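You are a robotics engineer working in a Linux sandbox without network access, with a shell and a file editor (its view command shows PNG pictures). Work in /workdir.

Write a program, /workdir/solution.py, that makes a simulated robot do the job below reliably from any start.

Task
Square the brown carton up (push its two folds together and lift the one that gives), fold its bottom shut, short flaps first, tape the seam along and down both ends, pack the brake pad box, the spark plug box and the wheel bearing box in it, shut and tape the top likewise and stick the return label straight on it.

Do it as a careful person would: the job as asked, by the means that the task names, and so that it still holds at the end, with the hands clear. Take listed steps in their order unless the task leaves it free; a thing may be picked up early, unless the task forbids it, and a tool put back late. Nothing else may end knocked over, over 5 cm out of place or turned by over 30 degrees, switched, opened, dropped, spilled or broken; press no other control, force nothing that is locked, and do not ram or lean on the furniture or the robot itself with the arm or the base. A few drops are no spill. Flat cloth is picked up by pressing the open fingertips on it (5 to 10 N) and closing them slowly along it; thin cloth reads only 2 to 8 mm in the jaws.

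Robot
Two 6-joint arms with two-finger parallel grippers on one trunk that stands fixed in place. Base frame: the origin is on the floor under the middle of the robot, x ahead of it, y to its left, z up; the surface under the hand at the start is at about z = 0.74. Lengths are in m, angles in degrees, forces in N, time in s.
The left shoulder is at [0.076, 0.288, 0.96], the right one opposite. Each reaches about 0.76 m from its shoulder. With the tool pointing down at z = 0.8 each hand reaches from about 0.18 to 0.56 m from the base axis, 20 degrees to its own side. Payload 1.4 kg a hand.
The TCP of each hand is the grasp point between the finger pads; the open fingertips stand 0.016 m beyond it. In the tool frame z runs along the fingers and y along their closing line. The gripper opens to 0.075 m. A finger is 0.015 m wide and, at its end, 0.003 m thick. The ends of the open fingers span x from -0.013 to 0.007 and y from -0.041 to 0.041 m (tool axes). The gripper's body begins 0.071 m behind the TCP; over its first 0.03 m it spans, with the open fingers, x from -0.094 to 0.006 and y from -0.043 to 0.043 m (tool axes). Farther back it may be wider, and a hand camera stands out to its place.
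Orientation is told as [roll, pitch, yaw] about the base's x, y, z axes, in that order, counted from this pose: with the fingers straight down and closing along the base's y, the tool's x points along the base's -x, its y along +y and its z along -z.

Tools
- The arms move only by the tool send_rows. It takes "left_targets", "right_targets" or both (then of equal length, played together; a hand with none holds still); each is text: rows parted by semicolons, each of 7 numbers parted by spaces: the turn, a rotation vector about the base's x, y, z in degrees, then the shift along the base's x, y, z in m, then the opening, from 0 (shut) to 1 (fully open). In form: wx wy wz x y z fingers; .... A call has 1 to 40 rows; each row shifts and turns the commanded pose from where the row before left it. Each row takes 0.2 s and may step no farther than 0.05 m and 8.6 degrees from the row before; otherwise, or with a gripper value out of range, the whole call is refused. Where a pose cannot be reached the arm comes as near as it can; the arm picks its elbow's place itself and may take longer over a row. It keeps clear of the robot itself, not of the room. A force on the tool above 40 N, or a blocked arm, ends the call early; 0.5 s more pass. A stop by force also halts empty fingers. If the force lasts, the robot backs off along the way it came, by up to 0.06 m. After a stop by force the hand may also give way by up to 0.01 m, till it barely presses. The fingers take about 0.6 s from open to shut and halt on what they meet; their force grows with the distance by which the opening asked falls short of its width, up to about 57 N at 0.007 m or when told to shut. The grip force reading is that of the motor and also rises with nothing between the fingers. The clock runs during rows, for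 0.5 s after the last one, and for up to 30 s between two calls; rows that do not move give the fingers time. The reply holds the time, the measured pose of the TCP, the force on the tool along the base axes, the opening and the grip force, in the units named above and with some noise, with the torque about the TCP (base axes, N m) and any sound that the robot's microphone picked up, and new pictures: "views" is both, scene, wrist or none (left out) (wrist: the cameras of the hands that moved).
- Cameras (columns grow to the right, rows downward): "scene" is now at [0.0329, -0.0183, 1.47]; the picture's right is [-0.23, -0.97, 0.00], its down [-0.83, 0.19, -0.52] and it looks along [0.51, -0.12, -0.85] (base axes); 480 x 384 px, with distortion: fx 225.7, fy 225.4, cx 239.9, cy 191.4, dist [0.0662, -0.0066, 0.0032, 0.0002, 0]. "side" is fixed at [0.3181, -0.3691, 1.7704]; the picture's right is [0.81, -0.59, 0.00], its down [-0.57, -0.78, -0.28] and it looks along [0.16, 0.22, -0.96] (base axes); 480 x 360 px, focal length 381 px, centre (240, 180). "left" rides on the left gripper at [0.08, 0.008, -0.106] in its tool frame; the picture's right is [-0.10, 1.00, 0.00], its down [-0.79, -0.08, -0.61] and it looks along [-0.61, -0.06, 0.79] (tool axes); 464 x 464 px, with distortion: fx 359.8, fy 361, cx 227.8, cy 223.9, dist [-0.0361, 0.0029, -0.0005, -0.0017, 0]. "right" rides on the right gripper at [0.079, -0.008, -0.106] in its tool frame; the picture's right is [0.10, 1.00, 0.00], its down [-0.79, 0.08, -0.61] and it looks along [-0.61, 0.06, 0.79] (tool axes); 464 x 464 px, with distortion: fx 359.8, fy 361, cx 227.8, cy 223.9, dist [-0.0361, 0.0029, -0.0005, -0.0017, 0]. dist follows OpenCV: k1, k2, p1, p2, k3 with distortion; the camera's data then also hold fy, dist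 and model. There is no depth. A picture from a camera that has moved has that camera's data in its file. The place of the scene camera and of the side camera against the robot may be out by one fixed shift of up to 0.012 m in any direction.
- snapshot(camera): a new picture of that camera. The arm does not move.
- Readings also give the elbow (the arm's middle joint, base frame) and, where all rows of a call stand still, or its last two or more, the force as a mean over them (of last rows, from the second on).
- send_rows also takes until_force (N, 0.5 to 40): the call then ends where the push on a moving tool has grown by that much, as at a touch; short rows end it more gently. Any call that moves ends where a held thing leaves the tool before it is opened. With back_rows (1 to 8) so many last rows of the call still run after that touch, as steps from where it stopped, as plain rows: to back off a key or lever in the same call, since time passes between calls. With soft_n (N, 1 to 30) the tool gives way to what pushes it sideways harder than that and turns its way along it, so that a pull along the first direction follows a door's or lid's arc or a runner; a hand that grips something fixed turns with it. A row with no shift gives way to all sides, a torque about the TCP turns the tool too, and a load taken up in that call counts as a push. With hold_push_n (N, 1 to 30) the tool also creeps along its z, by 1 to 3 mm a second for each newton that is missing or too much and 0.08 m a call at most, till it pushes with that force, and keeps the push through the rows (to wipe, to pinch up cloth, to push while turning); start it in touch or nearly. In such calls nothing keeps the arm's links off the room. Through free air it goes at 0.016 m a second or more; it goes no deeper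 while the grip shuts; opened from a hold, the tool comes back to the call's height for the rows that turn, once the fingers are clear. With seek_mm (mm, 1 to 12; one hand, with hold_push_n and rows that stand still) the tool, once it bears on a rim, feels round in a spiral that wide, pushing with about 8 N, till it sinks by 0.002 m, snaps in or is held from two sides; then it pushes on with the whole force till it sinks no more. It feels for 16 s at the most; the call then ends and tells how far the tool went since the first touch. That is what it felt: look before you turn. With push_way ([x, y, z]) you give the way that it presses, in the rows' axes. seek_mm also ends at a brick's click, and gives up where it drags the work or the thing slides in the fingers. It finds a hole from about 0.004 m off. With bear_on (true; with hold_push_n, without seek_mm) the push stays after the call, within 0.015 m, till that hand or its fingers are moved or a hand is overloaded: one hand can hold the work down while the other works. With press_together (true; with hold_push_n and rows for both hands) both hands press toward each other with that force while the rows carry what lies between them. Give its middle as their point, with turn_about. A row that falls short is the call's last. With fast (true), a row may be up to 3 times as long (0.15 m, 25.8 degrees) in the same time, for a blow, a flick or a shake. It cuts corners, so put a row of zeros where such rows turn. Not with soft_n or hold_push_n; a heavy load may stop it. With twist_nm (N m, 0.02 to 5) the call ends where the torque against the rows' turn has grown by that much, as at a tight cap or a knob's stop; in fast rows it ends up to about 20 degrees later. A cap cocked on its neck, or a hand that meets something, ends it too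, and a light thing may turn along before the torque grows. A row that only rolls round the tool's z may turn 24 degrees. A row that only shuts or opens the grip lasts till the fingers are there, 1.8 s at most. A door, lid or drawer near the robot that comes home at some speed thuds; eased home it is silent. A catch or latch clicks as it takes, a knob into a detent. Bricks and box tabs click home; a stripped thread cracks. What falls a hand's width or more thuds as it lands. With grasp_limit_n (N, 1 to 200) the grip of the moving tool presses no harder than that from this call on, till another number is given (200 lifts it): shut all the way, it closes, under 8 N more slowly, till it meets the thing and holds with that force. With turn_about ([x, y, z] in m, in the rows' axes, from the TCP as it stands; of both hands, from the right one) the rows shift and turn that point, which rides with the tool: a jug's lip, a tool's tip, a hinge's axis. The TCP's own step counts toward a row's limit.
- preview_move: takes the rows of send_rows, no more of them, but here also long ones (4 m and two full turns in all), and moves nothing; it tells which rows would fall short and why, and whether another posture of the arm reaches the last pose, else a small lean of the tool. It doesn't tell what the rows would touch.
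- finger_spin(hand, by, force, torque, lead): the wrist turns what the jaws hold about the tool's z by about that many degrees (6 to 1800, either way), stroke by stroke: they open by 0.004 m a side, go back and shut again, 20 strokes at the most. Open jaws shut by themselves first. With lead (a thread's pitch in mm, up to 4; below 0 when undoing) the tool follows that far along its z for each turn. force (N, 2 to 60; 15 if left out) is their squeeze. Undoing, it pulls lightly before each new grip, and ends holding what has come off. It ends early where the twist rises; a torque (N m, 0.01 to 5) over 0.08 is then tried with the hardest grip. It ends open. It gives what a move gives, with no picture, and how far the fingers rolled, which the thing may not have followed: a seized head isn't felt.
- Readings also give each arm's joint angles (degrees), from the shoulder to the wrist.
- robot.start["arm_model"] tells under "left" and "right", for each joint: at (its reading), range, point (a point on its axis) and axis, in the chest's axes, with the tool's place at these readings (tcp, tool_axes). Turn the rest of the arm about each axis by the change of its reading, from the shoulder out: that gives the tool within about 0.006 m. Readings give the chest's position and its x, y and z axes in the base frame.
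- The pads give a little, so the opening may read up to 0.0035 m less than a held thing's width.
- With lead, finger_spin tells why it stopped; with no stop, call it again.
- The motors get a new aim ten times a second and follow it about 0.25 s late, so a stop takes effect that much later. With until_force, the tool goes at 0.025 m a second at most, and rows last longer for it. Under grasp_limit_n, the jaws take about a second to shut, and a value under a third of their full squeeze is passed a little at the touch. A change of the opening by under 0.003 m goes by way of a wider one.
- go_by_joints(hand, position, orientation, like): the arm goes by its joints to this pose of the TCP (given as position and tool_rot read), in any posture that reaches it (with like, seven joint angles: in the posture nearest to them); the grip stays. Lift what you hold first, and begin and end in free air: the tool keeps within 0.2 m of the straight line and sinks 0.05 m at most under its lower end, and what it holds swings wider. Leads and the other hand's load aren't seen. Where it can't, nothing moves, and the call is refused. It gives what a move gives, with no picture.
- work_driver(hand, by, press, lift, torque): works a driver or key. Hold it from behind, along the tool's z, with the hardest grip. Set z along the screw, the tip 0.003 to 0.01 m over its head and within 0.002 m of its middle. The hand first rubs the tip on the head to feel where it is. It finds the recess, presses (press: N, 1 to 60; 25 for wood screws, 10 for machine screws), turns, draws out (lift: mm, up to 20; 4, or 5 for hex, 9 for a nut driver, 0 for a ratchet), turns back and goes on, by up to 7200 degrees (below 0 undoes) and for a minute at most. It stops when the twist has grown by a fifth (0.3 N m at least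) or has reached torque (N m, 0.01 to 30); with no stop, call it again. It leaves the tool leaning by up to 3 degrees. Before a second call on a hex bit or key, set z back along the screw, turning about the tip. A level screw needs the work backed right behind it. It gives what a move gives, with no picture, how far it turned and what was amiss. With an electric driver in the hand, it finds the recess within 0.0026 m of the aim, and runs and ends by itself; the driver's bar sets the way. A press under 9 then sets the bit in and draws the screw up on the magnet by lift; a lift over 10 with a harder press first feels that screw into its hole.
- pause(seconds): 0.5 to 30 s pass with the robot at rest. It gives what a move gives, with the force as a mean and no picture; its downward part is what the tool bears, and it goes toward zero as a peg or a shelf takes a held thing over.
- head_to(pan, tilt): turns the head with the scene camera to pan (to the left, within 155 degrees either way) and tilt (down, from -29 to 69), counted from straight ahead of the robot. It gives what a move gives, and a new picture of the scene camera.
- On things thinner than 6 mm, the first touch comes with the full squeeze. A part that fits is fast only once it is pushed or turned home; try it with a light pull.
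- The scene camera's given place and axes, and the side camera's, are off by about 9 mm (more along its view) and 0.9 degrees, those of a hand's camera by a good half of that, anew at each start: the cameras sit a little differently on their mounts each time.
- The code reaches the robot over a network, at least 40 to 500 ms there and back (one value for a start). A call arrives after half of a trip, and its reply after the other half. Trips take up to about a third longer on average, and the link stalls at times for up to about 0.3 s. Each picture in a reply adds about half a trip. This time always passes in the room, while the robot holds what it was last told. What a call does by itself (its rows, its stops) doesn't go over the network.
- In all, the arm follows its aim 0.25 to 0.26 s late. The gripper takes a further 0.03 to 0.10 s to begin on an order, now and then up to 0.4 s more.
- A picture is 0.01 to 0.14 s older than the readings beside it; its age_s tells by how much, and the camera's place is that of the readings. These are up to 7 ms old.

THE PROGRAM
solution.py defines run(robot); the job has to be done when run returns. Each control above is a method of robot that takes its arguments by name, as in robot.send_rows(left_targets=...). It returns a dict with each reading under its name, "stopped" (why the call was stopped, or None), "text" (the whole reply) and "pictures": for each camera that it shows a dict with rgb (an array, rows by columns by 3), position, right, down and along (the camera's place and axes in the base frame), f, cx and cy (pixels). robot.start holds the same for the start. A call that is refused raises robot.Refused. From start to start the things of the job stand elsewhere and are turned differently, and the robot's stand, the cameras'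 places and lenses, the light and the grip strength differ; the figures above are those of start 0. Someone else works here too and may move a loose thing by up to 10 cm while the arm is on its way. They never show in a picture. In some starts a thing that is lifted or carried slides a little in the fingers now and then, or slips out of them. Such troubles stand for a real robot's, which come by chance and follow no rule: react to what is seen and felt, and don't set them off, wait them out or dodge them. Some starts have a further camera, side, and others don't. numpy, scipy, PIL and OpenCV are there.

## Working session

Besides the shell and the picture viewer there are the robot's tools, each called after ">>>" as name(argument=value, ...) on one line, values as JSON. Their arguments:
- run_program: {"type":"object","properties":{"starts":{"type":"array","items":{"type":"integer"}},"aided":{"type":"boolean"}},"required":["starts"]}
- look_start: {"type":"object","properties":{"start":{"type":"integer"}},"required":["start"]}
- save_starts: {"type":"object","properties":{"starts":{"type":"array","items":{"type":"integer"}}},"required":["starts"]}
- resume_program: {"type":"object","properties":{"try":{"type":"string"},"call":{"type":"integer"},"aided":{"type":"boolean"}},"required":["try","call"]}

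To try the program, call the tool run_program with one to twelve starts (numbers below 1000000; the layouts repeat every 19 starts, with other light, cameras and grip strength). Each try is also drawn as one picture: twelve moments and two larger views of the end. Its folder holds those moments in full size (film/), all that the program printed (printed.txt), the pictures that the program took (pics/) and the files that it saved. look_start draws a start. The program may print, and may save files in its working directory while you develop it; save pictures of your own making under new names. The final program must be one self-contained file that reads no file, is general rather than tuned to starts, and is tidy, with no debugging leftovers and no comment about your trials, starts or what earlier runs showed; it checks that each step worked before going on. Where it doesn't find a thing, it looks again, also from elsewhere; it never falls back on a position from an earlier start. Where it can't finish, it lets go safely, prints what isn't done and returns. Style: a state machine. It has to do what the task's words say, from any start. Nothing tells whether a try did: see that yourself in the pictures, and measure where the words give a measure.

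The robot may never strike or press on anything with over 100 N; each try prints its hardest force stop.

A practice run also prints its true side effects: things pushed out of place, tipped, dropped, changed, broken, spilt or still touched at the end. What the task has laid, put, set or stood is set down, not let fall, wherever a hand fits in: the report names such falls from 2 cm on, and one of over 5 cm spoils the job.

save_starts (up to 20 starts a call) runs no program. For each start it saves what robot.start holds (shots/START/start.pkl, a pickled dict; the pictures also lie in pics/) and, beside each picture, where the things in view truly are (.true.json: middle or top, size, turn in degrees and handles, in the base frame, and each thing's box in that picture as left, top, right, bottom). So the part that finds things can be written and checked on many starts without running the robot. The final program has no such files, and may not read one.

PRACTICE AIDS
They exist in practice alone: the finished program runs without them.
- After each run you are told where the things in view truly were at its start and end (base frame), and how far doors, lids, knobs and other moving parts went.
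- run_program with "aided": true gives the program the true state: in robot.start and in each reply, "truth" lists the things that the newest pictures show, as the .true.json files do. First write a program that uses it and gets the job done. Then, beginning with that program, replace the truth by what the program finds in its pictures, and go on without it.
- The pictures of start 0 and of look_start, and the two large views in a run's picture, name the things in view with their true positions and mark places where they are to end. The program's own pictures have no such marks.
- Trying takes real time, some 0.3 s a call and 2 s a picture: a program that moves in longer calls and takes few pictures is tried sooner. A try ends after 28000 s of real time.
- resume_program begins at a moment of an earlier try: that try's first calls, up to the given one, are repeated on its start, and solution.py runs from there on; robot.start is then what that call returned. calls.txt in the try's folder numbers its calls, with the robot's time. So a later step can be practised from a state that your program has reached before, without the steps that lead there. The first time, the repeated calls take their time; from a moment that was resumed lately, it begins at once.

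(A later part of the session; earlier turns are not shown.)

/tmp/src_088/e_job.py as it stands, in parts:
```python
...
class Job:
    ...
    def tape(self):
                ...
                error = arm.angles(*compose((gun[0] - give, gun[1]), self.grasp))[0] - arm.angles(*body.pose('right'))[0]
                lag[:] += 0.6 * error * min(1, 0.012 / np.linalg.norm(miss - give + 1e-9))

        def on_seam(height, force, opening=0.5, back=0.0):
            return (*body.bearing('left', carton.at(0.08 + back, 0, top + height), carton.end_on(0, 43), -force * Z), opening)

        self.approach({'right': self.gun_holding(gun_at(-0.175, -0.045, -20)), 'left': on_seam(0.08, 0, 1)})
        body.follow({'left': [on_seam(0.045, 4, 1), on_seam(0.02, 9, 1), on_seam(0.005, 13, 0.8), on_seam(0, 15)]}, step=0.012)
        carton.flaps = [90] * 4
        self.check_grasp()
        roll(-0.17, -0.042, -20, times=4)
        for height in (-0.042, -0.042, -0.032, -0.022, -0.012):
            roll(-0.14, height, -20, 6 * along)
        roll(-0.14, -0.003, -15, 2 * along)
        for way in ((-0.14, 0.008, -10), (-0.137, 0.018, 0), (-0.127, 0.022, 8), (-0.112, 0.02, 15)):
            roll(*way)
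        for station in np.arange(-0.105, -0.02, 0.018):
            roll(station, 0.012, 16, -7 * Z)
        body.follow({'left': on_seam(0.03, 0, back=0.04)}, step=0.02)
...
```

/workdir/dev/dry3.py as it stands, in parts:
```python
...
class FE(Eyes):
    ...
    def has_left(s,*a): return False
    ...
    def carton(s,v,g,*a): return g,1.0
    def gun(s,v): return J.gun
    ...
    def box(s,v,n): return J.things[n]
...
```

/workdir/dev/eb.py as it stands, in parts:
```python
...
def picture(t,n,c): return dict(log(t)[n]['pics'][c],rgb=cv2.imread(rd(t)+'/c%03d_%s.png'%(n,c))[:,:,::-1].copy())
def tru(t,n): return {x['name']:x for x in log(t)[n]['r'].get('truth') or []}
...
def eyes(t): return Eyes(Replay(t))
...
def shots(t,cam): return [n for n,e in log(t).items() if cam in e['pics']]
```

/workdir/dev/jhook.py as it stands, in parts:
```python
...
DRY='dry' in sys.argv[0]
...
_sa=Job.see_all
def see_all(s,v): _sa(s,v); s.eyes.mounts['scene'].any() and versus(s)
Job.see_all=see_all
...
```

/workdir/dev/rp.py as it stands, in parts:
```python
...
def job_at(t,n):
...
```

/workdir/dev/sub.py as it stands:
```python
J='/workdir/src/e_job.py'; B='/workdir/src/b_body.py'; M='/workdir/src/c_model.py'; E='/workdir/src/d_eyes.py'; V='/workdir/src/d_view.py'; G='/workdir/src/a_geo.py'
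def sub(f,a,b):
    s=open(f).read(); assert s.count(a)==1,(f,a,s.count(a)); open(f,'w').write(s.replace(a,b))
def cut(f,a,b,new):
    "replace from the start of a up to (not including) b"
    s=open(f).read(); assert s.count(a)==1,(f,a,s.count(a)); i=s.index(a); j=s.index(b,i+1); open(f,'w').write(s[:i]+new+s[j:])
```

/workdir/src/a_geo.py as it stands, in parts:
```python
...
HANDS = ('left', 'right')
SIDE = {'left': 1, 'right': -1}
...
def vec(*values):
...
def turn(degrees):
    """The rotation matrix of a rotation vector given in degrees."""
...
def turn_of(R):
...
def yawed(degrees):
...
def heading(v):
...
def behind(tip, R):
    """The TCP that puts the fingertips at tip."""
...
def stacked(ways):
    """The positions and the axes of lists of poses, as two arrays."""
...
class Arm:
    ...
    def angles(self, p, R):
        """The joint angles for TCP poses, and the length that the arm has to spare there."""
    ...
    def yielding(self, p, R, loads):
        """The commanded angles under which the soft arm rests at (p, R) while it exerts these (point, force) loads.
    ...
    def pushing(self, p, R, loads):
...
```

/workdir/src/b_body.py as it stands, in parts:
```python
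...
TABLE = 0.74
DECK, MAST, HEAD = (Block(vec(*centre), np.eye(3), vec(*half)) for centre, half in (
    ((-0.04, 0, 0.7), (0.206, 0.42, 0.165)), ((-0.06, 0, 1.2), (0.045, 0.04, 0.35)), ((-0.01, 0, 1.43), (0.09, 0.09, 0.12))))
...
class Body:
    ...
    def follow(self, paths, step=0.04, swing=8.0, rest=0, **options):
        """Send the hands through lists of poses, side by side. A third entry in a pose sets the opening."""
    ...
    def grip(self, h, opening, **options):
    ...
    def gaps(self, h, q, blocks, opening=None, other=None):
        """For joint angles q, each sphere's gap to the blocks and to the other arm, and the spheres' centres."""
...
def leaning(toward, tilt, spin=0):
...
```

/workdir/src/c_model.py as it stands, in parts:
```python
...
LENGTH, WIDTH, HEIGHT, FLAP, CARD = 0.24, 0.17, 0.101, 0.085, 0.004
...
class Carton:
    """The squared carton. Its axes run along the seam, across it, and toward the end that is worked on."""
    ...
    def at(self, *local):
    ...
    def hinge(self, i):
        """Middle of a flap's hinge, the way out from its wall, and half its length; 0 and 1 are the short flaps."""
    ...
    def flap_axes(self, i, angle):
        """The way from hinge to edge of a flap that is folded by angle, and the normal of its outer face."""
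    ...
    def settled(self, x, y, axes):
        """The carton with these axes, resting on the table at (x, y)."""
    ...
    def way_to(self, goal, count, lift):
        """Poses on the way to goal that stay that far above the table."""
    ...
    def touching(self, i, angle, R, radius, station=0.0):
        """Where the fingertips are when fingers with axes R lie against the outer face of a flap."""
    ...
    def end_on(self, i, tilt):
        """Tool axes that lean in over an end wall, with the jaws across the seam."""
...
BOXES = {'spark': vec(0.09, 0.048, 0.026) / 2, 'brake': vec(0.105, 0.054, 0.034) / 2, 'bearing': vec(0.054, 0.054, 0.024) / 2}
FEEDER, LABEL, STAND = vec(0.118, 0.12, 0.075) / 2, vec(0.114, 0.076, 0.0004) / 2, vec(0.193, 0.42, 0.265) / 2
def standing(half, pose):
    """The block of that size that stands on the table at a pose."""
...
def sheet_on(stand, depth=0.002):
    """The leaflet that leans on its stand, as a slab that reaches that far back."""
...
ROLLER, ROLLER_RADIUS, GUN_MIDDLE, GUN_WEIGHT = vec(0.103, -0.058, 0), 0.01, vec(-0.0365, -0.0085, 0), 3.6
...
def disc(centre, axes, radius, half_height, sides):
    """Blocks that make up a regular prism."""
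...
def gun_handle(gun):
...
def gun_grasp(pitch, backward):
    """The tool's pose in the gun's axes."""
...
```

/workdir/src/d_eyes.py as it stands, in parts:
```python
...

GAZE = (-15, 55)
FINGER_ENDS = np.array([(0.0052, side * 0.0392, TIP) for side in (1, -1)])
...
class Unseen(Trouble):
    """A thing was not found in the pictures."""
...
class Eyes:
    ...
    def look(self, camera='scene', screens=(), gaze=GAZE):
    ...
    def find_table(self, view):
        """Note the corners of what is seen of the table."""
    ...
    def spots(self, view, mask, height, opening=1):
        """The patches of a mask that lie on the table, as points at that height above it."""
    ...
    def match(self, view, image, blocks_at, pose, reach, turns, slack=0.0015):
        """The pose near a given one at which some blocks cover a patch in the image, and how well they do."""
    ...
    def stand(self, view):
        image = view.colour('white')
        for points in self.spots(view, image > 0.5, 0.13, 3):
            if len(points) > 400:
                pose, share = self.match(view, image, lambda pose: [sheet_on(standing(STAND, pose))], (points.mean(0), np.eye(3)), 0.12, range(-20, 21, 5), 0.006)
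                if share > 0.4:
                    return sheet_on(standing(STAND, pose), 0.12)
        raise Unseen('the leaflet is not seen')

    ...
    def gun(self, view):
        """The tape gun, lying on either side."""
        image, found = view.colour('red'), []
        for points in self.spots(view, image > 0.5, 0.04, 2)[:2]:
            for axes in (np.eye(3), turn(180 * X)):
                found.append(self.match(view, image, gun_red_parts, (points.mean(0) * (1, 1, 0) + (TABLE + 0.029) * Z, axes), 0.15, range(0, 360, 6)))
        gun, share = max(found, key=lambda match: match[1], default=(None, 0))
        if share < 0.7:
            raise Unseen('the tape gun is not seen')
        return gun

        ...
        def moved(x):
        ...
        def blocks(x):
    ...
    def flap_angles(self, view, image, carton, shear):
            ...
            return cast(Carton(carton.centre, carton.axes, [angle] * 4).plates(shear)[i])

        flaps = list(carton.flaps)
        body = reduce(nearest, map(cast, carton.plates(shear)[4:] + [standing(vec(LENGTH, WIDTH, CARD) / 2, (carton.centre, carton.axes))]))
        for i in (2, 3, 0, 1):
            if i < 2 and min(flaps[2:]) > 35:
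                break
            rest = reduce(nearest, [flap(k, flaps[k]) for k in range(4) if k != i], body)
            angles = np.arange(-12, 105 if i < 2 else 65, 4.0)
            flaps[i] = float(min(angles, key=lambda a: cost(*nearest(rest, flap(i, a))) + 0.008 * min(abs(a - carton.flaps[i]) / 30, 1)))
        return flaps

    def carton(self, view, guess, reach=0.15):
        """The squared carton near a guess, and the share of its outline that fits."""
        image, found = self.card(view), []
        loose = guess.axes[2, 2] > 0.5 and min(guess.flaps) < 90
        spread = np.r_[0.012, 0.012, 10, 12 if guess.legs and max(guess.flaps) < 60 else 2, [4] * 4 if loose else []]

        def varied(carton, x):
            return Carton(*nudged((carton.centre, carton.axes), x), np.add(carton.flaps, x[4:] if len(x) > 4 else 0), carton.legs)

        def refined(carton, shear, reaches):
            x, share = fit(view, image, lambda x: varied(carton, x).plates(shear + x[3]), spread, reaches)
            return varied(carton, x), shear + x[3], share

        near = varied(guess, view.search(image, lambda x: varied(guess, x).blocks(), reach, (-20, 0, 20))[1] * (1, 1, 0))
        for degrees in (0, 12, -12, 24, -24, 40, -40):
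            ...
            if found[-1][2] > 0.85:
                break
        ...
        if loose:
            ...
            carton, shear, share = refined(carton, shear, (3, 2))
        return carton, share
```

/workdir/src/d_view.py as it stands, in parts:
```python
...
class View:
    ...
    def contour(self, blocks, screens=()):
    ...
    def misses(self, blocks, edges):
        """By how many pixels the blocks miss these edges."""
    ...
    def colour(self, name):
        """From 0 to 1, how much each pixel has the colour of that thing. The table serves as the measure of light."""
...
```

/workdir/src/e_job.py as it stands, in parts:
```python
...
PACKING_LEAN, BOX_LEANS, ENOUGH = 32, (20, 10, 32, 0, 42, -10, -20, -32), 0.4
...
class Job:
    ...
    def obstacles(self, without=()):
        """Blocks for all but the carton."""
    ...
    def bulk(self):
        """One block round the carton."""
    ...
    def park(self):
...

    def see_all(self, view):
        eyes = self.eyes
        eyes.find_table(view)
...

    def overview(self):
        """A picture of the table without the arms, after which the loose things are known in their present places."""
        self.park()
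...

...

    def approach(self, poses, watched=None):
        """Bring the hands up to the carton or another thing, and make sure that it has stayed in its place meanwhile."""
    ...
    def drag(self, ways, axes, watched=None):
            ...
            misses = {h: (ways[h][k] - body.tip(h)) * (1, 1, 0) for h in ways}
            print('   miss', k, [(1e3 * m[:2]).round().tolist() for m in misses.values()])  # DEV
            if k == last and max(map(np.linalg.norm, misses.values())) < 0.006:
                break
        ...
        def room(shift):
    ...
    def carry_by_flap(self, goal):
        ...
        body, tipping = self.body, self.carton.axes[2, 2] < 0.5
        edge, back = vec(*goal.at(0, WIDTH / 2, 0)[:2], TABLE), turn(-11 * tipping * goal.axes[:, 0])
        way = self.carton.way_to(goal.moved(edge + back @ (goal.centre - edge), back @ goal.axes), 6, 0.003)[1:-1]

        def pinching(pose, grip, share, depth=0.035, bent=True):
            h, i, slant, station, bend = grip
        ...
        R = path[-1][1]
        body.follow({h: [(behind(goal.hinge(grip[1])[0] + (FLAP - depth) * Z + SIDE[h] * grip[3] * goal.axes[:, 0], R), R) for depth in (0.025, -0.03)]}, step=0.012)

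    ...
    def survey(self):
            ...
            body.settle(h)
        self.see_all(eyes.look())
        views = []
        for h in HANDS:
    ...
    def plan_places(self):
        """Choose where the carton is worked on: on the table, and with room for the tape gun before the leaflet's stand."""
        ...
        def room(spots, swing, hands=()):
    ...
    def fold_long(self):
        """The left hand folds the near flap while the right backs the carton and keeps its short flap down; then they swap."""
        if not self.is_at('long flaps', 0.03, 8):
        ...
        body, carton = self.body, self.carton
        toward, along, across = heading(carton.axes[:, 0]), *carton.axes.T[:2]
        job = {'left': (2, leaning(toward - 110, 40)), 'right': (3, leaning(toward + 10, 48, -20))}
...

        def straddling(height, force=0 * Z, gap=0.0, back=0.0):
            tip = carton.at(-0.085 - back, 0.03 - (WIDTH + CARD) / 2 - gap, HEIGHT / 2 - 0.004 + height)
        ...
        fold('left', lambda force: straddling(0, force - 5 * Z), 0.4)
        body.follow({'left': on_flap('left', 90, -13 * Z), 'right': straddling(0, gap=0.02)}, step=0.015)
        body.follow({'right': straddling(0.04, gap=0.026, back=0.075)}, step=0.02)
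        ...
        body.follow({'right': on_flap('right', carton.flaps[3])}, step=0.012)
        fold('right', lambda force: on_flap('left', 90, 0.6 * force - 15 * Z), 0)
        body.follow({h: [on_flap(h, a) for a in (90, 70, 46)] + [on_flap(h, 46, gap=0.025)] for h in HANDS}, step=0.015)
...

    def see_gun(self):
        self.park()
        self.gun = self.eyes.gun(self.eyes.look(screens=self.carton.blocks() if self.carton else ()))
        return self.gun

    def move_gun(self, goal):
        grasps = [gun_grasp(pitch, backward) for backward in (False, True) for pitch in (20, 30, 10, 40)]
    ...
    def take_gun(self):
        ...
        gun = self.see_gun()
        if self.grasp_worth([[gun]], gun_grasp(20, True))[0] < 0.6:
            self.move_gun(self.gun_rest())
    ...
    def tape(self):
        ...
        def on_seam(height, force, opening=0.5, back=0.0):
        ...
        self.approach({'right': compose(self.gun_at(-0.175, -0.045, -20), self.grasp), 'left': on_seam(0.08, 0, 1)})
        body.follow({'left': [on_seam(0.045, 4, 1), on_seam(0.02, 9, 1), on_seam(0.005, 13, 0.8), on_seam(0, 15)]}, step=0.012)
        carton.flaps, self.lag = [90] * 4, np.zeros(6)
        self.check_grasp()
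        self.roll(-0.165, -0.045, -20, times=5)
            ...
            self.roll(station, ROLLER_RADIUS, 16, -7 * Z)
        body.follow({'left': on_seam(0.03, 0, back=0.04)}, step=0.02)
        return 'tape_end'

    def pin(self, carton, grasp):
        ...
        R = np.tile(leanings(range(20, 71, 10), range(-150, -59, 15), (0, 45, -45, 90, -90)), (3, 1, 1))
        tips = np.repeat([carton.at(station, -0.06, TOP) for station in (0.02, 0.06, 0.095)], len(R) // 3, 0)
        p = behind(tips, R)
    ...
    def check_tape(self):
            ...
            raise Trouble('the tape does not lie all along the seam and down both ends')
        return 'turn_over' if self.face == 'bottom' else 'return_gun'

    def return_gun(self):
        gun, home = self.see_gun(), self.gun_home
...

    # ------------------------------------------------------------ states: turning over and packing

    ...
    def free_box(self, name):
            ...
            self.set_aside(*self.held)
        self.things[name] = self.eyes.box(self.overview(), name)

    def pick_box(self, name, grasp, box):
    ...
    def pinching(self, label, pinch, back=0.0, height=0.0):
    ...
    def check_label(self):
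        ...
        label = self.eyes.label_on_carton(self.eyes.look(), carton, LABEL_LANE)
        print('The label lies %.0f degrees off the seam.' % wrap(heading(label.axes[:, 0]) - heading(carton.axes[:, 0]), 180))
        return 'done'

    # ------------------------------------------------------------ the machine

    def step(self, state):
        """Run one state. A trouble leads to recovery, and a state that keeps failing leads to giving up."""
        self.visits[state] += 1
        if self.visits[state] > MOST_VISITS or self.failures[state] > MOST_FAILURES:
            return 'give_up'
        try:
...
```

View /workdir/v/a.png

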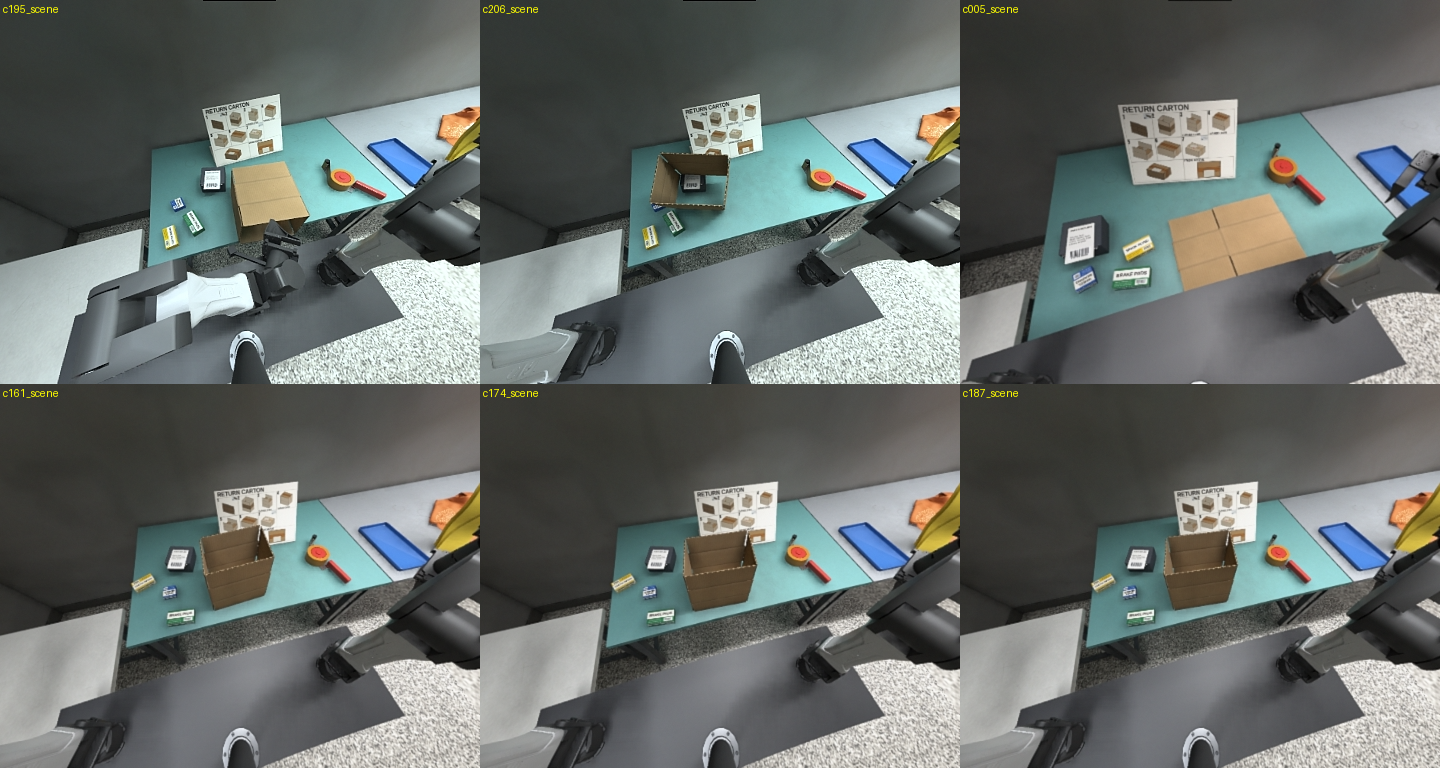

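```bash
cd /workdir; ls shots | wc -l; cat > /tmp/o.py <<'E'
exec(open('/workdir/dev/rp.py').read())
E=eyes('100_start16'); v=look(E,5); E.find_table(v); im=v.colour('white')
print(v.rgb[150:175,235:255].reshape(-1,3).mean(0), np.percentile(v.rgb[110:180,175:270].min(-1),[10,50,75,90]))
for p in E.spots(v,im>0.5,0.13,3)[:3]:
    print(len(p),p.mean(0),E.match(v, im, lambda pose: [sheet_on(standing(STAND, pose))], (p.mean(0), np.eye(3)), 0.12, range(-20, 21, 5), 0.006))
ims=[np.uint8(np.dstack([im]*3)*255)]
t='100_start18'; 
for n in shots(t,'left'):
    if n>42: ims.append(cv2.resize(picture(t,n,'left')['rgb'],(384,384)))
cv2.imwrite('v/a.png',np.hstack(ims[:3])[:,:,::-1])
E
python3 /tmp/o.py; grep -v miss runs/100_start18/printed.txt | head -12 | cut -c1-170;  grep -h -A6 "## .* turn_over" runs/098_start10/printed.txt runs/100_start11/printed.txt | cut -c1-100
```

```text
19
[174.884  158.44   136.3562] [ 72.4143 159.5071 188.8643 204.5214]
5786 [ 0.7072 -0.1423  0.87  ] ((array([ 0.6096, -0.1009,  0.87  ]), array([[ 0.999 ,  0.0442,  0.    ],
       [-0.0442,  0.999 ,  0.    ],
       [ 0.    ,  0.    ,  1.    ]])), np.float64(0.21428571428571427))
3817 [0.2227 0.4273 0.87  ] ((array([0.2587, 0.4995, 0.87  ]), array([[ 0.9659,  0.2588,  0.    ],
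       [-0.2588,  0.9659,  0.    ],
       [ 0.    ,  0.    ,  1.    ]])), 0.0)
962 [0.3623 0.2459 0.87  ] ((array([0.3428, 0.1782, 0.87  ]), array([[ 0.9659,  0.2588,  0.    ],
       [-0.2588,  0.9659,  0.    ],
       [ 0.    ,  0.    ,  1.    ]])), 0.0)
## 0 survey
   calibrated 16 1.0 4.4 0
   vs|feeder [-4  7] 2|spark [1 6] -2|brake [1 5] 2|bearing [-2  4] 0|blank [1 6] 2
## 42 clear
   rest [ 0.45 -0.62  0.77] 34.99999999999999 0.68
   close tape gun 0.98 -0.002
   in hand [-0.0034 -0.0016  0.3478 -0.2829] 0.8
   close brake box 0.98 -0.004
   aside brake [0.38  0.32  0.755] 0.9
   loosen [0.509 0.125 0.766] [-0.035  0.     0.   ] 0.6950000000000001
   close spark box 0.26 -0.003
Trouble in clear: the spark box is not where it was ['pick_box:2006', 'box_close_by:1163', 'close_by:1159'].
## 299 turn_over
   clasp 0.8 [(array([-0.91, -0.  , -0.42]), 0.65), (array([ 0.47, -0.57, -0.68]), 0)] [0. 0. 0.]
   K 311 [ 393 -156] 91 [90 90 90 90] | true [ 303 -158] -89 rw 88 rbf 94 fbf 90
   clasp 0.4 [(array([-0.81,  0.51,  0.29]), 0), (array([0.57, 0.71, 0.41]), 0)] [ -0. -24.   0.]
   K 323 [ 381 -151] 92 [0 0 0 0] | true [ 379 -151] -88 rw 88
   pinch ('left', 3, 30, 0.02, 18) 0.82
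   K 336 [391 -97] 94 [ 3  1 -2  1] | true [473 -89] -85 
--
## 298 turn_over
   clasp 0.8 [(array([-0.91, -0.  , -0.42]), 0.65), (array([ 0.57, -0.71, -0.41]), 0)] [0. 0. 0.]
   K 310 [ 383 -156] 90 [90 90 90 90] | true [ 297 -155] -91 rw 90 rbf 93 fbf 90
   clasp 0.25 [(array([-0.81,  0.51,  0.29]), 0), (array([0.71, 0.61, 0.35]), 0)] [ -0. -24.   0.]
   K 322 [ 376 -151] 93 [0 0 0 0] | true [ 377 -150] -87 rw 90
   pinch ('left', 3, 30, 0.02, 18) 0.82
left [0.17 0.55 1.02] [66. -3. 84. 84. -2. -6.] room 18.0 gap 0.171 52 own 0.171
```

View /workdir/v/a.png

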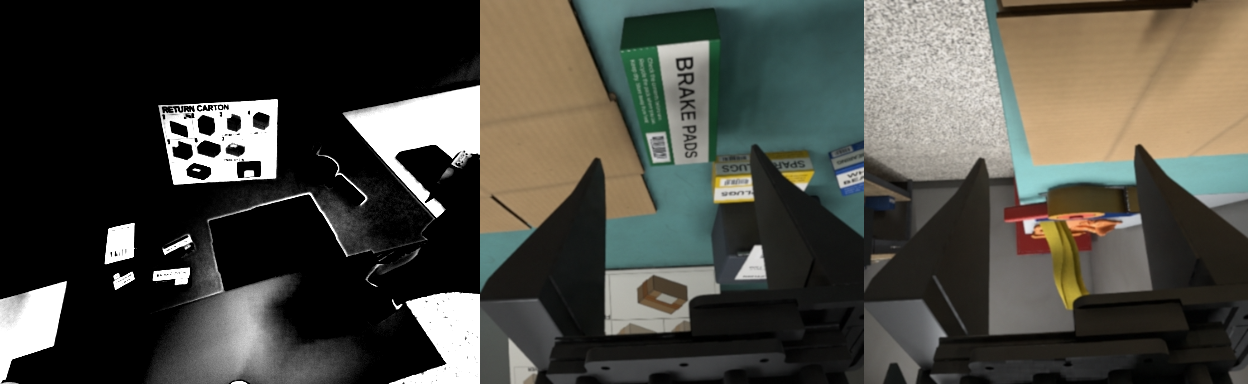

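```bash
cd /workdir; cat > /tmp/o.py <<'E'
exec(open('/workdir/dev/rp.py').read())
import glob
ims=[]
for t in sorted(glob.glob('runs/09[89]_*')+glob.glob('runs/100_*')):
    t=t[5:]
    try: n=min(shots(t,'scene'),key=lambda n:abs(n-6))
    except Exception as e: continue
    E=eyes(t); v=look(E,6 if 6 in shots(t,'scene') else n); E.find_table(v); im=v.colour('white')
    p=E.spots(v,im>0.5,0.13,3); p=[q for q in p if len(q)>400]
    r=[E.match(v, im, lambda pose: [sheet_on(standing(STAND, pose))], (q.mean(0), np.eye(3)), 0.12, range(-20, 21, 5), 0.006) for q in p[:2]]
    pose,sh=max(r,key=lambda m:m[1]); T=tru(t,n).get('leaflet',{})
    print(t,round(sh,2),pose[0][:2].round(3),round(heading(pose[1][:,0])),T.get('centre'),T.get('size'),T.get('yaw'),T.get('tilt'))
    if t in('100_start16','098_start16','100_start13'):
        a=np.ascontiguousarray(np.clip(v.rgb,0,255).astype(np.uint8)); c=v.contour([sheet_on(standing(STAND,pose))])
        a=cv2.resize(a,None,fx=3,fy=3)
        for q in c.pixel: cv2.circle(a,tuple((q*3+1).round().astype(int).tolist()),2,(255,0,0),-1)
        x,y=(c.pixel.mean(0)*3).astype(int); ims.append(a[y-170:y+170,x-230:x+230])
cv2.imwrite('v/a.png',np.hstack(ims[:3])[:,:,::-1])
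E
python3 /tmp/o.py
```

```text
098_start1 0.86 [ 0.799 -0.193] 3 None None None None
098_start10 0.86 [ 0.857 -0.215] 1 None None None None
098_start11 0.75 [ 0.687 -0.266] 0 None None None None
098_start12 0.96 [ 0.753 -0.232] 2 None None None None
098_start16 0.89 [ 0.686 -0.123] -9 None None None None
098_start2 0.89 [ 0.691 -0.242] -2 None None None None
098_start5 1.0 [ 0.747 -0.187] -13 None None None None
098_start7 0.75 [ 0.834 -0.267] 7 None None None None
099_start14 1.0 [ 0.849 -0.148] 1 None None None None
099_start15 0.95 [ 0.822 -0.264] 0 None None None None
099_start17 1.0 [ 0.874 -0.211] 2 None None None None
099_start18 0.86 [ 0.935 -0.128] 1 None None None None
099_start4 0.84 [ 0.77  -0.223] 1 None None None None
099_start6 0.89 [ 0.864 -0.183] 0 None None None None
099_start8 1.0 [ 0.842 -0.035] -4 None None None None
099_start9 1.0 [ 0.826 -0.239] -5 None None None None
100_start0 0.88 [ 0.845 -0.346] 2 None None None None
100_start11 0.75 [ 0.686 -0.265] 1 None None None None
100_start13 0.93 [ 0.802 -0.321] -4 None None None None
100_start15 0.96 [ 0.822 -0.264] 0 None None None None
100_start16 0.21 [ 0.61  -0.101] -3 None None None None
100_start18 0.8 [ 0.932 -0.128] 1 None None None None
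100_start2 0.89 [ 0.691 -0.242] -2 None None None None
100_start4 0.8 [ 0.77  -0.223] 1 None None None None
100_start5 1.0 [ 0.747 -0.187] -13 None None None None
100_start7 0.79 [ 0.835 -0.267] 7 None None None None
```

View /workdir/v/a.png

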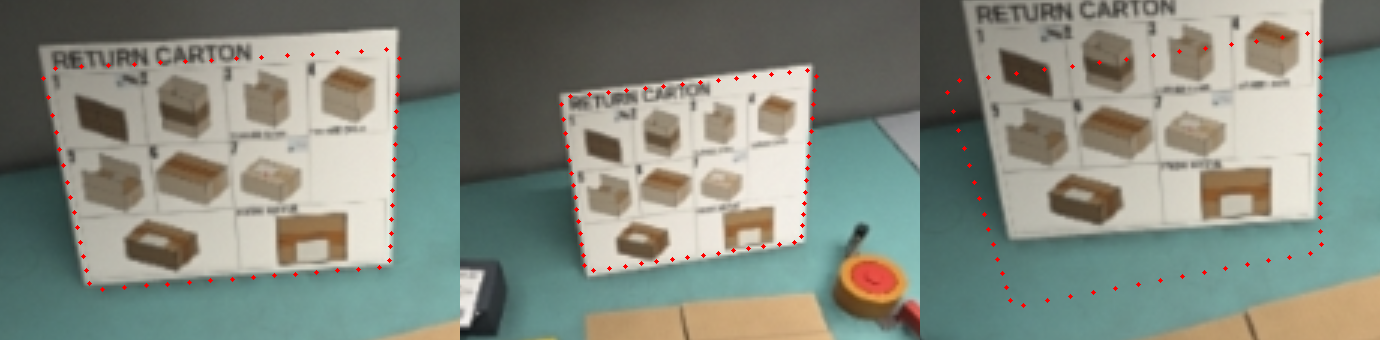

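```bash
cd /workdir; python3 - <<'E'
exec(open('/workdir/dev/sub.py').read())
sub(E,"""        image = view.colour('white')
        for points in self.spots(view, image > 0.5, 0.13, 3):
            if len(points) > 400:
""","""        white = view.colour('white')
        image = np.minimum(cv2.morphologyEx(white, cv2.MORPH_CLOSE, np.ones((21, 21))), np.maximum(white, 1 - view.colour('table')))
        for points in self.spots(view, white > 0.5, 0.13, 3):
            if len(points) > 400:
""")
E
sed -i "s/im=v.colour('white')/w=v.colour('white'); im=np.minimum(cv2.morphologyEx(w, cv2.MORPH_CLOSE, np.ones((21, 21))), np.maximum(w, 1 - v.colour('table')))/; s/spots(v,im>0.5/spots(v,w>0.5/; s/,T.get('centre'),T.get('size'),T.get('yaw'),T.get('tilt'))/,end=' | ')/" /tmp/o.py; python3 /tmp/o.py; echo
cat > /tmp/f.py <<'E'
exec(open('/workdir/dev/rp.py').read())
J,E=job_at('100_start0',217); B=E.body
for x,legs in ((0.39,1),(0.43,1),(0.39,0),(0.43,0)):
  K=Carton(vec(x,-0.18,0),yawed(64),(92,92,0,0),bool(legs)).settled(x,-0.18,yawed(64)); along=K.axes[:,0]
  Rr=leaning(74,48,-20); right=[(behind(K.touching(3,a,Rr,0.066,-0.02),Rr),Rr) for a in (0,45,90)]
  Rs=K.end_on(1,57); st=(behind(K.at(-0.085,0.03-0.087,0.046),Rs),Rs)
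  for flip in (0,180):
    for station in (-0.02,0.02):
      o=[]
      for slant in (-15,0,15,30,45):
        R=turn(-25*along)@K.end_on(0,slant)@yawed(flip); out=R[:,1]*np.sign(R[:,1]@K.axes[:,1])
        P=[(behind(K.touching(2,a,R,0.062,station)+g*K.flap_axes(2,a)[1]+0.0375*out,R),R) for a,g in ((0,0.025),(0,0),(45,0),(90,0),(90,0),(90,0),(90,0))]
        p,RR=stacked([P]); room=B.arms['left'].room(p,RR).min()
        gap=min(B.gaps('left',B.arms['left'].angles(*P[k])[0],[],1.0,oth)[0].min() for k,oth in enumerate([st]*4+right))
        q,sh=B.arms['left'].yielding(*P[3],[(P[3][0],-12*Z-8*K.axes[:,1])])
        o.append('%d: %3d %3d %.1f'%(slant,room,gap*1e3,sh))
      print(x,legs,flip,station,' | '.join(o))
E
python3 /tmp/f.py
```

```text
098_start1 0.75 [ 0.81  -0.194] 0 | 098_start10 0.75 [ 0.868 -0.215] -1 | 098_start11 0.8 [ 0.677 -0.264] 0 | 098_start12 0.98 [ 0.755 -0.232] 2 | 098_start16 0.75 [ 0.687 -0.122] -10 | 098_start2 0.75 [ 0.693 -0.241] -3 | 098_start5 1.0 [ 0.747 -0.187] -13 | 098_start7 0.77 [ 0.859 -0.27 ] 2 | 099_start14 1.0 [ 0.849 -0.148] 1 | 099_start15 1.0 [ 0.822 -0.264] 0 | 099_start17 0.98 [ 0.873 -0.211] 2 | 099_start18 0.91 [ 0.936 -0.128] 1 | 099_start4 0.88 [ 0.789 -0.225] -1 | 099_start6 0.8 [ 0.887 -0.184] -5 | 099_start8 0.98 [ 0.839 -0.034] -3 | 099_start9 0.96 [ 0.825 -0.239] -5 | 100_start0 0.91 [ 0.845 -0.346] 2 | 100_start11 0.75 [ 0.68  -0.264] 1 | 100_start13 0.82 [ 0.803 -0.321] -5 | 100_start15 1.0 [ 0.823 -0.264] 0 | 100_start16 0.75 [ 0.688 -0.122] -10 | 100_start18 1.0 [ 0.935 -0.128] 1 | 100_start2 0.75 [ 0.693 -0.241] -3 | 100_start4 0.91 [ 0.789 -0.225] -1 | 100_start5 1.0 [ 0.747 -0.187] -13 | 100_start7 0.8 [ 0.86 -0.27] 2 | 
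0.39 1 0 -0.02 -15: -57   0 1.0 | 0:   8 -21 1.0 | 15:  35  -8 1.0 | 30:  51   0 1.0 | 45:  51   0 1.0
0.39 1 0 0.02 -15: -14 -16 1.0 | 0:  22 -14 1.0 | 15:  39   0 1.0 | 30:  52  17 1.0 | 45:  48  20 1.0
0.39 1 180 -0.02 -15: -23  -8 1.0 | 0: -13   0 1.0 | 15:  -6   0 1.0 | 30:  -2   0 1.0 | 45:  -1  -4 1.0
0.39 1 180 0.02 -15: -19  16 1.0 | 0:  -9  21 1.0 | 15:  -1  22 1.0 | 30:   2  22 1.0 | 45:   4  22 1.0
0.43 1 0 -0.02 -15: -70  11 1.0 | 0:  -9 -19 1.0 | 15:  32  -8 1.0 | 30:  47   0 1.0 | 45:  48   0 1.0
0.43 1 0 0.02 -15: -30  -5 1.0 | 0:  19 -14 1.0 | 15:  36   0 1.0 | 30:  49  17 1.0 | 45:  45  20 1.0
0.43 1 180 -0.02 -15: -17  -8 1.0 | 0:  -8   0 1.0 | 15:  -1   0 1.0 | 30:   2   0 1.0 | 45:   3  -4 1.0
0.43 1 180 0.02 -15: -13  16 1.0 | 0:  -3  21 1.0 | 15:   2  22 1.0 | 30:   7  22 1.0 | 45:   9  22 1.0
0.39 0 0 -0.02 -15: -20 -17 1.0 | 0:  34 -21 1.0 | 15:  53  -8 1.0 | 30:  60   0 1.0 | 45:  51   0 1.0
0.39 0 0 0.02 -15:  18 -21 1.0 | 0:  41 -14 1.0 | 15:  57   0 1.0 | 30:  57  17 1.0 | 45:  48  20 1.0
0.39 0 180 -0.02 -15: -23  -8 1.0 | 0: -13   0 1.0 | 15:  -6   0 1.0 | 30:  -2   0 1.0 | 45:  -1  -4 1.0
0.39 0 180 0.02 -15: -19  16 1.0 | 0:  -9  21 1.0 | 15:  -1  22 1.0 | 30:   2  22 1.0 | 45:   4  22 1.0
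0.43 0 0 -0.02 -15: -36  -8 1.0 | 0:  31 -21 1.0 | 15:  51  -8 1.0 | 30:  57   0 1.0 | 45:  48   0 1.0
0.43 0 0 0.02 -15:   4 -21 1.0 | 0:  39 -14 1.0 | 15:  54   0 1.0 | 30:  53  17 1.0 | 45:  45  20 1.0
0.43 0 180 -0.02 -15: -17  -8 1.0 | 0:  -8   0 1.0 | 15:  -1   0 1.0 | 30:   2   0 1.0 | 45:   3  -4 1.0
0.43 0 180 0.02 -15: -13  16 1.0 | 0:  -3  21 1.0 | 15:   2  22 1.0 | 30:   7  22 1.0 | 45:   9  22 1.0
```

```bash
cd /workdir; python3 - <<'E'
s=open('/tmp/f.py').read()
s=s.replace("0.066,-0.02),Rr)","0.066,-0.04),Rr)").replace("for flip in (0,180)","for flip in (0,)").replace("(-0.02,0.02)","(-0.02,-0.01)").replace("(-15,0,15,30,45)","(30,40,50)")
s=s.replace("gap=min(B.gaps","gap=list(B.gaps").replace("'%d: %3d %3d %.1f'%(slant,room,gap*1e3,sh)","'%d: %3d %s'%(slant,room,np.round(np.array(gap)*1e3).astype(int))")
s=s.replace("      q,sh=","      own=min(B.gaps('left',B.arms['left'].angles(*P[k])[0],Carton(K.centre,K.axes,(92,60,a,0),K.legs).blocks(),1.0,False)[0][26:].min() for k,a in ((1,0),(2,45),(3,90))); gap=gap+[own]\n        q,sh=".replace("        q,sh","        q,sh")).replace("        own=","        own=")
s=s.replace("gap=gap+[own]\n        q,sh","gap=gap+[own]\n        q,sh")
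open('/tmp/f.py','w').write(s)
E
python3 /tmp/f.py
```

```text
0.39 1 0 -0.02 30:  51 [77 82 74 50 80 31  4 29] | 40:  57 [91 93 81 63 84 37  5  8] | 50:  45 [102 107  84  64  87  39   5  -8]
0.39 1 0 -0.01 30:  51 [79 83 81 58 83 38 11 30] | 40:  56 [94 95 88 71 87 40 12 12] | 50:  45 [104 110  92  72  91  43  13   2]
0.43 1 0 -0.02 30:  47 [88 95 74 50 80 31  4 29] | 40:  54 [ 99 103  81  63  84  37   5   8] | 50:  43 [113 110  84  64  87  39   5  -8]
0.43 1 0 -0.01 30:  48 [89 97 81 58 83 38 11 30] | 40:  53 [101 106  88  71  87  40  12  12] | 50:  42 [116 112  92  72  91  43  13   2]
0.39 0 0 -0.02 30:  60 [41 59 74 50 66 31  4 29] | 40:  57 [42 59 80 63 73 37  5  8] | 50:  45 [43 59 84 64 75 39  5 -8]
0.39 0 0 -0.01 30:  59 [44 61 79 58 70 38 11 30] | 40:  56 [46 62 84 71 75 40 12 12] | 50:  45 [46 62 88 72 75 43 13  2]
0.43 0 0 -0.02 30:  57 [70 85 74 50 75 31  4 29] | 40:  54 [72 89 81 63 75 37  5  8] | 50:  43 [73 92 84 64 75 39  5 -8]
0.43 0 0 -0.01 30:  56 [73 88 81 58 75 38 11 30] | 40:  53 [75 92 88 71 75 40 12 12] | 50:  42 [77 95 92 72 75 43 13  2]
```

```bash
cd /workdir; python3 - <<'E'
exec(open('/workdir/dev/sub.py').read())
# looking again
cut(J,"    def overview(self):","    def approach(self",'''    def seek(self, find, near, view=None):
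        """What find makes of the head's usual view or, failing that, of views by the hands and with the head turned."""
        hands, failure = sorted(HANDS, key=lambda h: -SIDE[h] * (near[1] + 0.15)), None
        looks = [lambda: view or self.eyes.look(), *(partial(self.look_at, h, near * (1, 1, 0) + TABLE * Z, -Z, 0.4) for h in hands),
                 *(partial(self.eyes.look, gaze=gaze) for gaze in OTHER_GAZES)]
        for look in looks:
            try:
                return find(look())
            except (Unseen, NoWay) as trouble:
                failure = failure or trouble
            finally:
                self.park()
        raise failure

    def overview(self, handled=None):
        """A picture of the table without the arms, after which the loose things are known in their present places."""
        self.park()
        eyes, view = self.eyes, self.eyes.look()
        for name, block in self.things.items():
            if name == handled or name != 'stand' and eyes.has_left(view, [block._replace(half=0.9 * block.half)]):
                self.things[name] = self.seek(eyes.feeder if name == 'feeder' else partial(eyes.box, name=name), block.centre, view)
        if self.gun and (handled == 'gun' or eyes.has_left(view, disc(*self.gun, 0.045, 0.02, 8) + [gun_handle(self.gun)])):
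            self.gun = self.seek(eyes.gun, self.gun[0], view)
        view.screens += self.obstacles()
        return view

    def see_blank(self):
        self.blank = self.seek(partial(self.eyes.blank, guess=self.blank), self.bulk().centre, self.overview())
        return self.blank

    def see_carton(self):
        self.carton = self.seek(partial(self.eyes.carton, guess=self.carton), self.carton.centre, self.overview())
        return self.carton

''')
sub(J,"        self.things[name] = self.eyes.box(self.overview(), name)\n","        self.overview(name)\n")
cut(J,"    def see_gun(self):","    def move_gun",'''    def see_gun(self):
        self.overview('gun')
        return self.gun

''')
sub(J,"""            print('   miss', k, [(1e3 * m[:2]).round().tolist() for m in misses.values()])  # DEV\n""","")
sub(E,"GAZE = (-15, 55)","GAZE, OTHER_GAZES = (-15, 55), ((-45, 52), (15, 58))")
sub(E,'''"""The squared carton near a guess, and the share of its outline that fits."""''','''"""The squared carton near a guess."""''')
sub(E,"        return carton, share","""        if share < 0.7:
            raise Unseen('the carton is not seen as it should be')
        return carton""")
sub(J,"""        self.see_all(eyes.look())
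        views = []""","""        self.see_all()
        views = []""")
sub(J,"        self.see_all(eyes.look())\n        self.plan_places()","        self.see_all()\n        self.plan_places()")
cut(J,"    def see_all(self, view):","    def seek(",'''    def see_all(self):
        eyes, view, ahead = self.eyes, self.eyes.look(), vec(0.5, -0.2, TABLE)
        eyes.find_table(view)
        self.things['stand'] = self.seek(eyes.stand, ahead, view)
        self.blank = self.seek(eyes.flat_blank, ahead, view)
        self.things['feeder'] = self.seek(eyes.feeder, ahead + 0.3 * Y, view)
        self.things.update({name: self.seek(partial(eyes.box, name=name), ahead + 0.3 * Y, view) for name in BOXES})
        self.gun = self.seek(eyes.gun, ahead - 0.35 * Y, view)

''')
# fold_long
cut(J,"        toward, along, across = heading(carton.axes[:, 0]), *carton.axes.T[:2]","        def straddling",'''        along, across = carton.axes.T[:2]
        job = {'left': (2, turn(-25 * along) @ carton.end_on(0, 30), -0.012, 1), 'right': (3, leaning(heading(along) + 10, 48, -20), -0.04, 0)}

        def on_flap(h, angle, force=0 * Z, gap=0.0):
            i, R, station, opening = job[h]
            finger = carton.touching(i, angle, R, 0.066, station) + gap * carton.flap_axes(i, angle)[1]
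            return (*body.arms[h].pushing(behind(finger - 0.0375 * opening * R[:, 1], R), R, [(finger, force)]), opening)

''')
sub(J,'''"""The left hand folds the near flap while the right backs the carton and keeps its short flap down; then they swap."""''','''"""Fold the near flap with the left hand, then the far one with the right.

        Meanwhile the other hand keeps a flap down with one finger and backs the wall with the other.
        """''')
sub(J,"on_flap('left', 90, 0.6 * force - 15 * Z), 0)","on_flap('left', 90, force - 12 * Z), 0)")
sub(J,"on_flap('left', 90, -13 * Z), 'right'","on_flap('left', 90, -11 * Z - 3 * across), 'right'")
# carry by flap
cut(J,"        edge, back = vec(*goal.at(0, WIDTH / 2, 0)[:2], TABLE)","        def pinching(pose, grip",'''        if not tipping:
            aim = goal.moved(goal.centre + np.clip(goal.centre - self.carton.centre, -0.018, 0.018) * (1, 1, 0), goal.axes)
        else:
            trailing = goal.moved(goal.centre + (0.042 if goal.legs else 0.012) * goal.axes[:, 1] - 0.01 * Y, yawed(-7 * goal.legs) @ goal.axes)
            edge, back = vec(*trailing.at(0, WIDTH / 2, 0)[:2], TABLE), turn(-11 * trailing.axes[:, 0])
            aim = goal.moved(edge + back @ (trailing.centre - edge), back @ trailing.axes)
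        way = self.carton.way_to(aim, 6, 0.003)[1:-1]

''')
sub(J,"""        body.follow({h: [(behind(goal.hinge(grip[1])[0] + (FLAP - depth) * Z + SIDE[h] * grip[3] * goal.axes[:, 0], R), R) for depth in (0.025, -0.03)]}, step=0.012)""",
"""        body.follow({h: [(behind(goal.hinge(grip[1])[0] + (FLAP - depth) * Z + SIDE[h] * grip[3] * goal.axes[:, 0], R), R) for depth in (0.025, -0.03)]}, step=0.012)""")
sub(J,"for station in (0.02, 0.06, 0.095)]","for station in (0.02, 0.055, 0.082)]")
E
grep -n "import" src/a_geo.py; sed -i 's/def see_all(s,v): _sa(s,v)/def see_all(s): _sa(s)/' dev/jhook.py; grep -n "def \|class " dev/dry3.py
```

```text
1:import math
2:import re
3:from collections import Counter, namedtuple
4:from contextlib import suppress
5:from functools import reduce
7:import cv2
8:import numpy as np
9:from scipy.optimize import least_squares
10:from scipy.spatial.transform import Rotation
4:_j=open('/workdir/dev/jhook.py').read(); exec(_j[_j.index('def thaw'):_j.index('def run(')])
6:def R2rpy(R): return Rotation.from_matrix(R@DOWN).as_euler('xyz',degrees=True)
7:class Fake:
8:    class Refused(Exception): pass
9:    def __init__(s):
11:    def out(s):
14:    def note(s,k,v): s.notes[k]=min(v,s.notes.get(k,9))
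15:    def send_rows(s,**k):
31:    def go_by_joints(s,**k): return s.out()
32:class V:
34:class FE(Eyes):
35:    def look(s,*a,**k): v=V(); v.screens=[]; return v
36:    def has_left(s,*a): return False
37:    def blank(s,v,g): return g
38:    def carton(s,v,g,*a): return g,1.0
39:    def gun(s,v): return J.gun
40:    def box_close_by(s,v,n,b): return b
41:    def box(s,v,n): return J.things[n]
42:    def gun_close_by(s,v,g): return g
43:    def label_close_by(s,v,f): return label_on(f)
44:    def match(s,*a): raise Unseen('dry')
45:    def gun_in_hand(s,v,g): return g
46:    def taped(s,*a): return 1.0
47:    def label_on_carton(s,v,c,l): return Block(c.centre,c.axes,LABEL)
48:def width(s,h):
53:def drag(s,ways,axes,watched=None):
58:def setup(L):
62:def go(L,state='clear',stop=()):
```

```bash
cd /workdir; python3 - <<'E'
exec(open('/workdir/dev/sub.py').read())
sub(G,"from functools import reduce","from functools import partial, reduce")
sub(J,"        eyes, view = self.eyes, self.eyes.look()\n        for name, block","        eyes, view = self.eyes, self.eyes.look(screens=self.carton.blocks() if self.carton else ())\n        for name, block")
sub(J,"        view.screens += self.obstacles()\n        return view","        view.screens = [DECK, *self.obstacles()]\n        return view")
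sub(J,"""        body.follow({'left': [on_seam(0.045, 4, 1), on_seam(0.02, 9, 1), on_seam(0.005, 13, 0.8), on_seam(0, 15)]}, step=0.012)
        carton.flaps, self.lag = [90] * 4, np.zeros(6)
""","""        raised = min(carton.flaps[2:]) < 75
        body.follow({'left': [on_seam(0.045, 4 * raised, 1), on_seam(0.02, 9 * raised, 1), on_seam(0.005, 13 * raised, 0.8), on_seam(0, 15)]}, step=0.012)
        self.lag = np.zeros(6)
""")
sub(J,"""        body.follow({'left': on_seam(0.03, 0, back=0.04)}, step=0.02)
""","""        carton.flaps = [90] * 4
        body.follow({'left': on_seam(0.03, 0, back=0.04)}, step=0.02)
""")
sub(E,"angles = np.arange(-12, 105 if i < 2 else 65, 4.0)","angles = np.arange(-12, 105 if i < 2 else 89 if carton.flaps[i] > 35 else 65, 4.0)")
sub(J,"gun_grasp(20, True))[0] < 0.6:","gun_grasp(20, True))[0] < ENOUGH:")
sub(J,"if self.face == 'bottom' else 'return_gun'","if self.face == 'bottom' else 'take_label'")
cut(J,"    def return_gun(self):","    # ------------------------------------------------------------ states: turning over","")
sub(J,"""heading(carton.axes[:, 0]), 180))
        return 'done'
""","""heading(carton.axes[:, 0]), 180))
        return 'return_gun'

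    def return_gun(self):
        gun, home = self.see_gun(), self.gun_home
        if np.linalg.norm(gun[0] + gun[1] @ GUN_MIDDLE - home[0] - home[1] @ GUN_MIDDLE) < 0.025 and np.linalg.norm(turn_of(gun[1] @ home[1].T)) < 15:
            return 'done'
        self.move_gun(home)
        return 'return_gun'
""")
E
sed -i 's/    def carton(s,v,g,\*a): return g,1.0/    def carton(s,v,guess,*a): return guess/; s/def blank(s,v,g): return g/def blank(s,v,guess): return guess/; s/def box(s,v,n): return J.things\[n\]/def box(s,v,name): return J.things[name]/' dev/dry3.py; cat dev/dryall.sh; time dev/dryall.sh 2>&1 | cut -c1-200 | tail -40
```

```text
#!/bin/bash
cd /workdir; export OMP_NUM_THREADS=1
python3 dev/dry3.py ${A:-0,2,4,6,8,10,12,14,16,18} "$@" > /tmp/d0.txt 2>&1 &
python3 dev/dry3.py ${B:-1,3,5,7,9,11,13,15,17} "$@" > /tmp/d1.txt 2>&1; wait; cat /tmp/d0.txt /tmp/d1.txt | grep -v '^The label'
0 | wx 0.39 | done | 26s | rows | 3432 | {'clear': 3, 'straighten': 2}
2 | wx 0.39 | done | 31s | rows | 3351 | {'clear': 2, 'straighten': 1}
4 | wx 0.39 | done | 32s | rows | 3691 | {'clear': 6, 'loosen': 3, 'straighten': 2} | square {'left feeder@square': -0.007, 'right gun@square': -0.006}
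6 | wx 0.39 | done | 24s | rows | 3338 | {'clear': 3, 'straighten': 1}
8 | wx 0.39 | done | 24s | rows | 3401 | {'clear': 2, 'straighten': 2}
10 | wx 0.39 | done | 25s | rows | 3574 | {'clear': 3, 'straighten': 2}
12 | wx 0.39 | done | 26s | rows | 3361 | {'clear': 2, 'straighten': 2}
14 | wx 0.39 | done | 21s | rows | 3401 | {'clear': 2, 'straighten': 2}
16 | wx 0.39 | done | 29s | rows | 3620 | {'clear': 4, 'loosen': 1, 'straighten': 2}
18 | wx 0.43 | done | 25s | rows | 3410 | {'clear': 4, 'loosen': 1, 'straighten': 1}
1 | wx 0.39 | done | 27s | rows | 3325 | {'clear': 3, 'straighten': 1}
3 | wx 0.39 | done | 25s | rows | 3435 | {'clear': 2, 'straighten': 2}
5 | wx 0.39 | done | 30s | rows | 3531 | {'clear': 4, 'loosen': 1, 'straighten': 2} | stand_up {'left deck@carry_by_flap': 0.002}
7 | wx 0.39 | done | 25s | rows | 3783 | {'clear': 4, 'straighten': 4}
9 | wx 0.39 | done | 24s | rows | 3385 | {'clear': 2, 'straighten': 2}
11 | wx 0.39 | done | 31s | rows | 3401 | {'clear': 4, 'straighten': 1} | clear {'left deck@pick_box': -0.028} | square {'left feeder@square': 0.001} | take_gun {'left deck@carry': -0.001}
13 | wx 0.43 | done | 21s | rows | 3611 | {'clear': 4, 'loosen': 1, 'straighten': 2}
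15 | wx 0.39 | done | 24s | rows | 3664 | {'clear': 5, 'loosen': 1, 'straighten': 2}
17 | wx 0.43 | done | 26s | rows | 3474 | {'clear': 1, 'straighten': 2}
real	4m23.952s
user	7m46.977s
sys	0m25.209s
```

```bash
cd /workdir; cat >> dev/jhook.py <<'E'

import builtins
_out=None if DRY else open('dev.txt','w')
def print(*a,**k):
    if DRY: return builtins.print(*a,**k)
    builtins.print(*a,**k,file=_out,flush=True); s=str(a[0]) if a else ''
    if globals().get('LOUD') or s[:1] not in ' >#' and not s.startswith(('left','right')): builtins.print(*(str(x)[:110] for x in a),**k)
E
PY="MAXREC=4" dev/j.sh - 0 "done"
```

```text
(no output)
```

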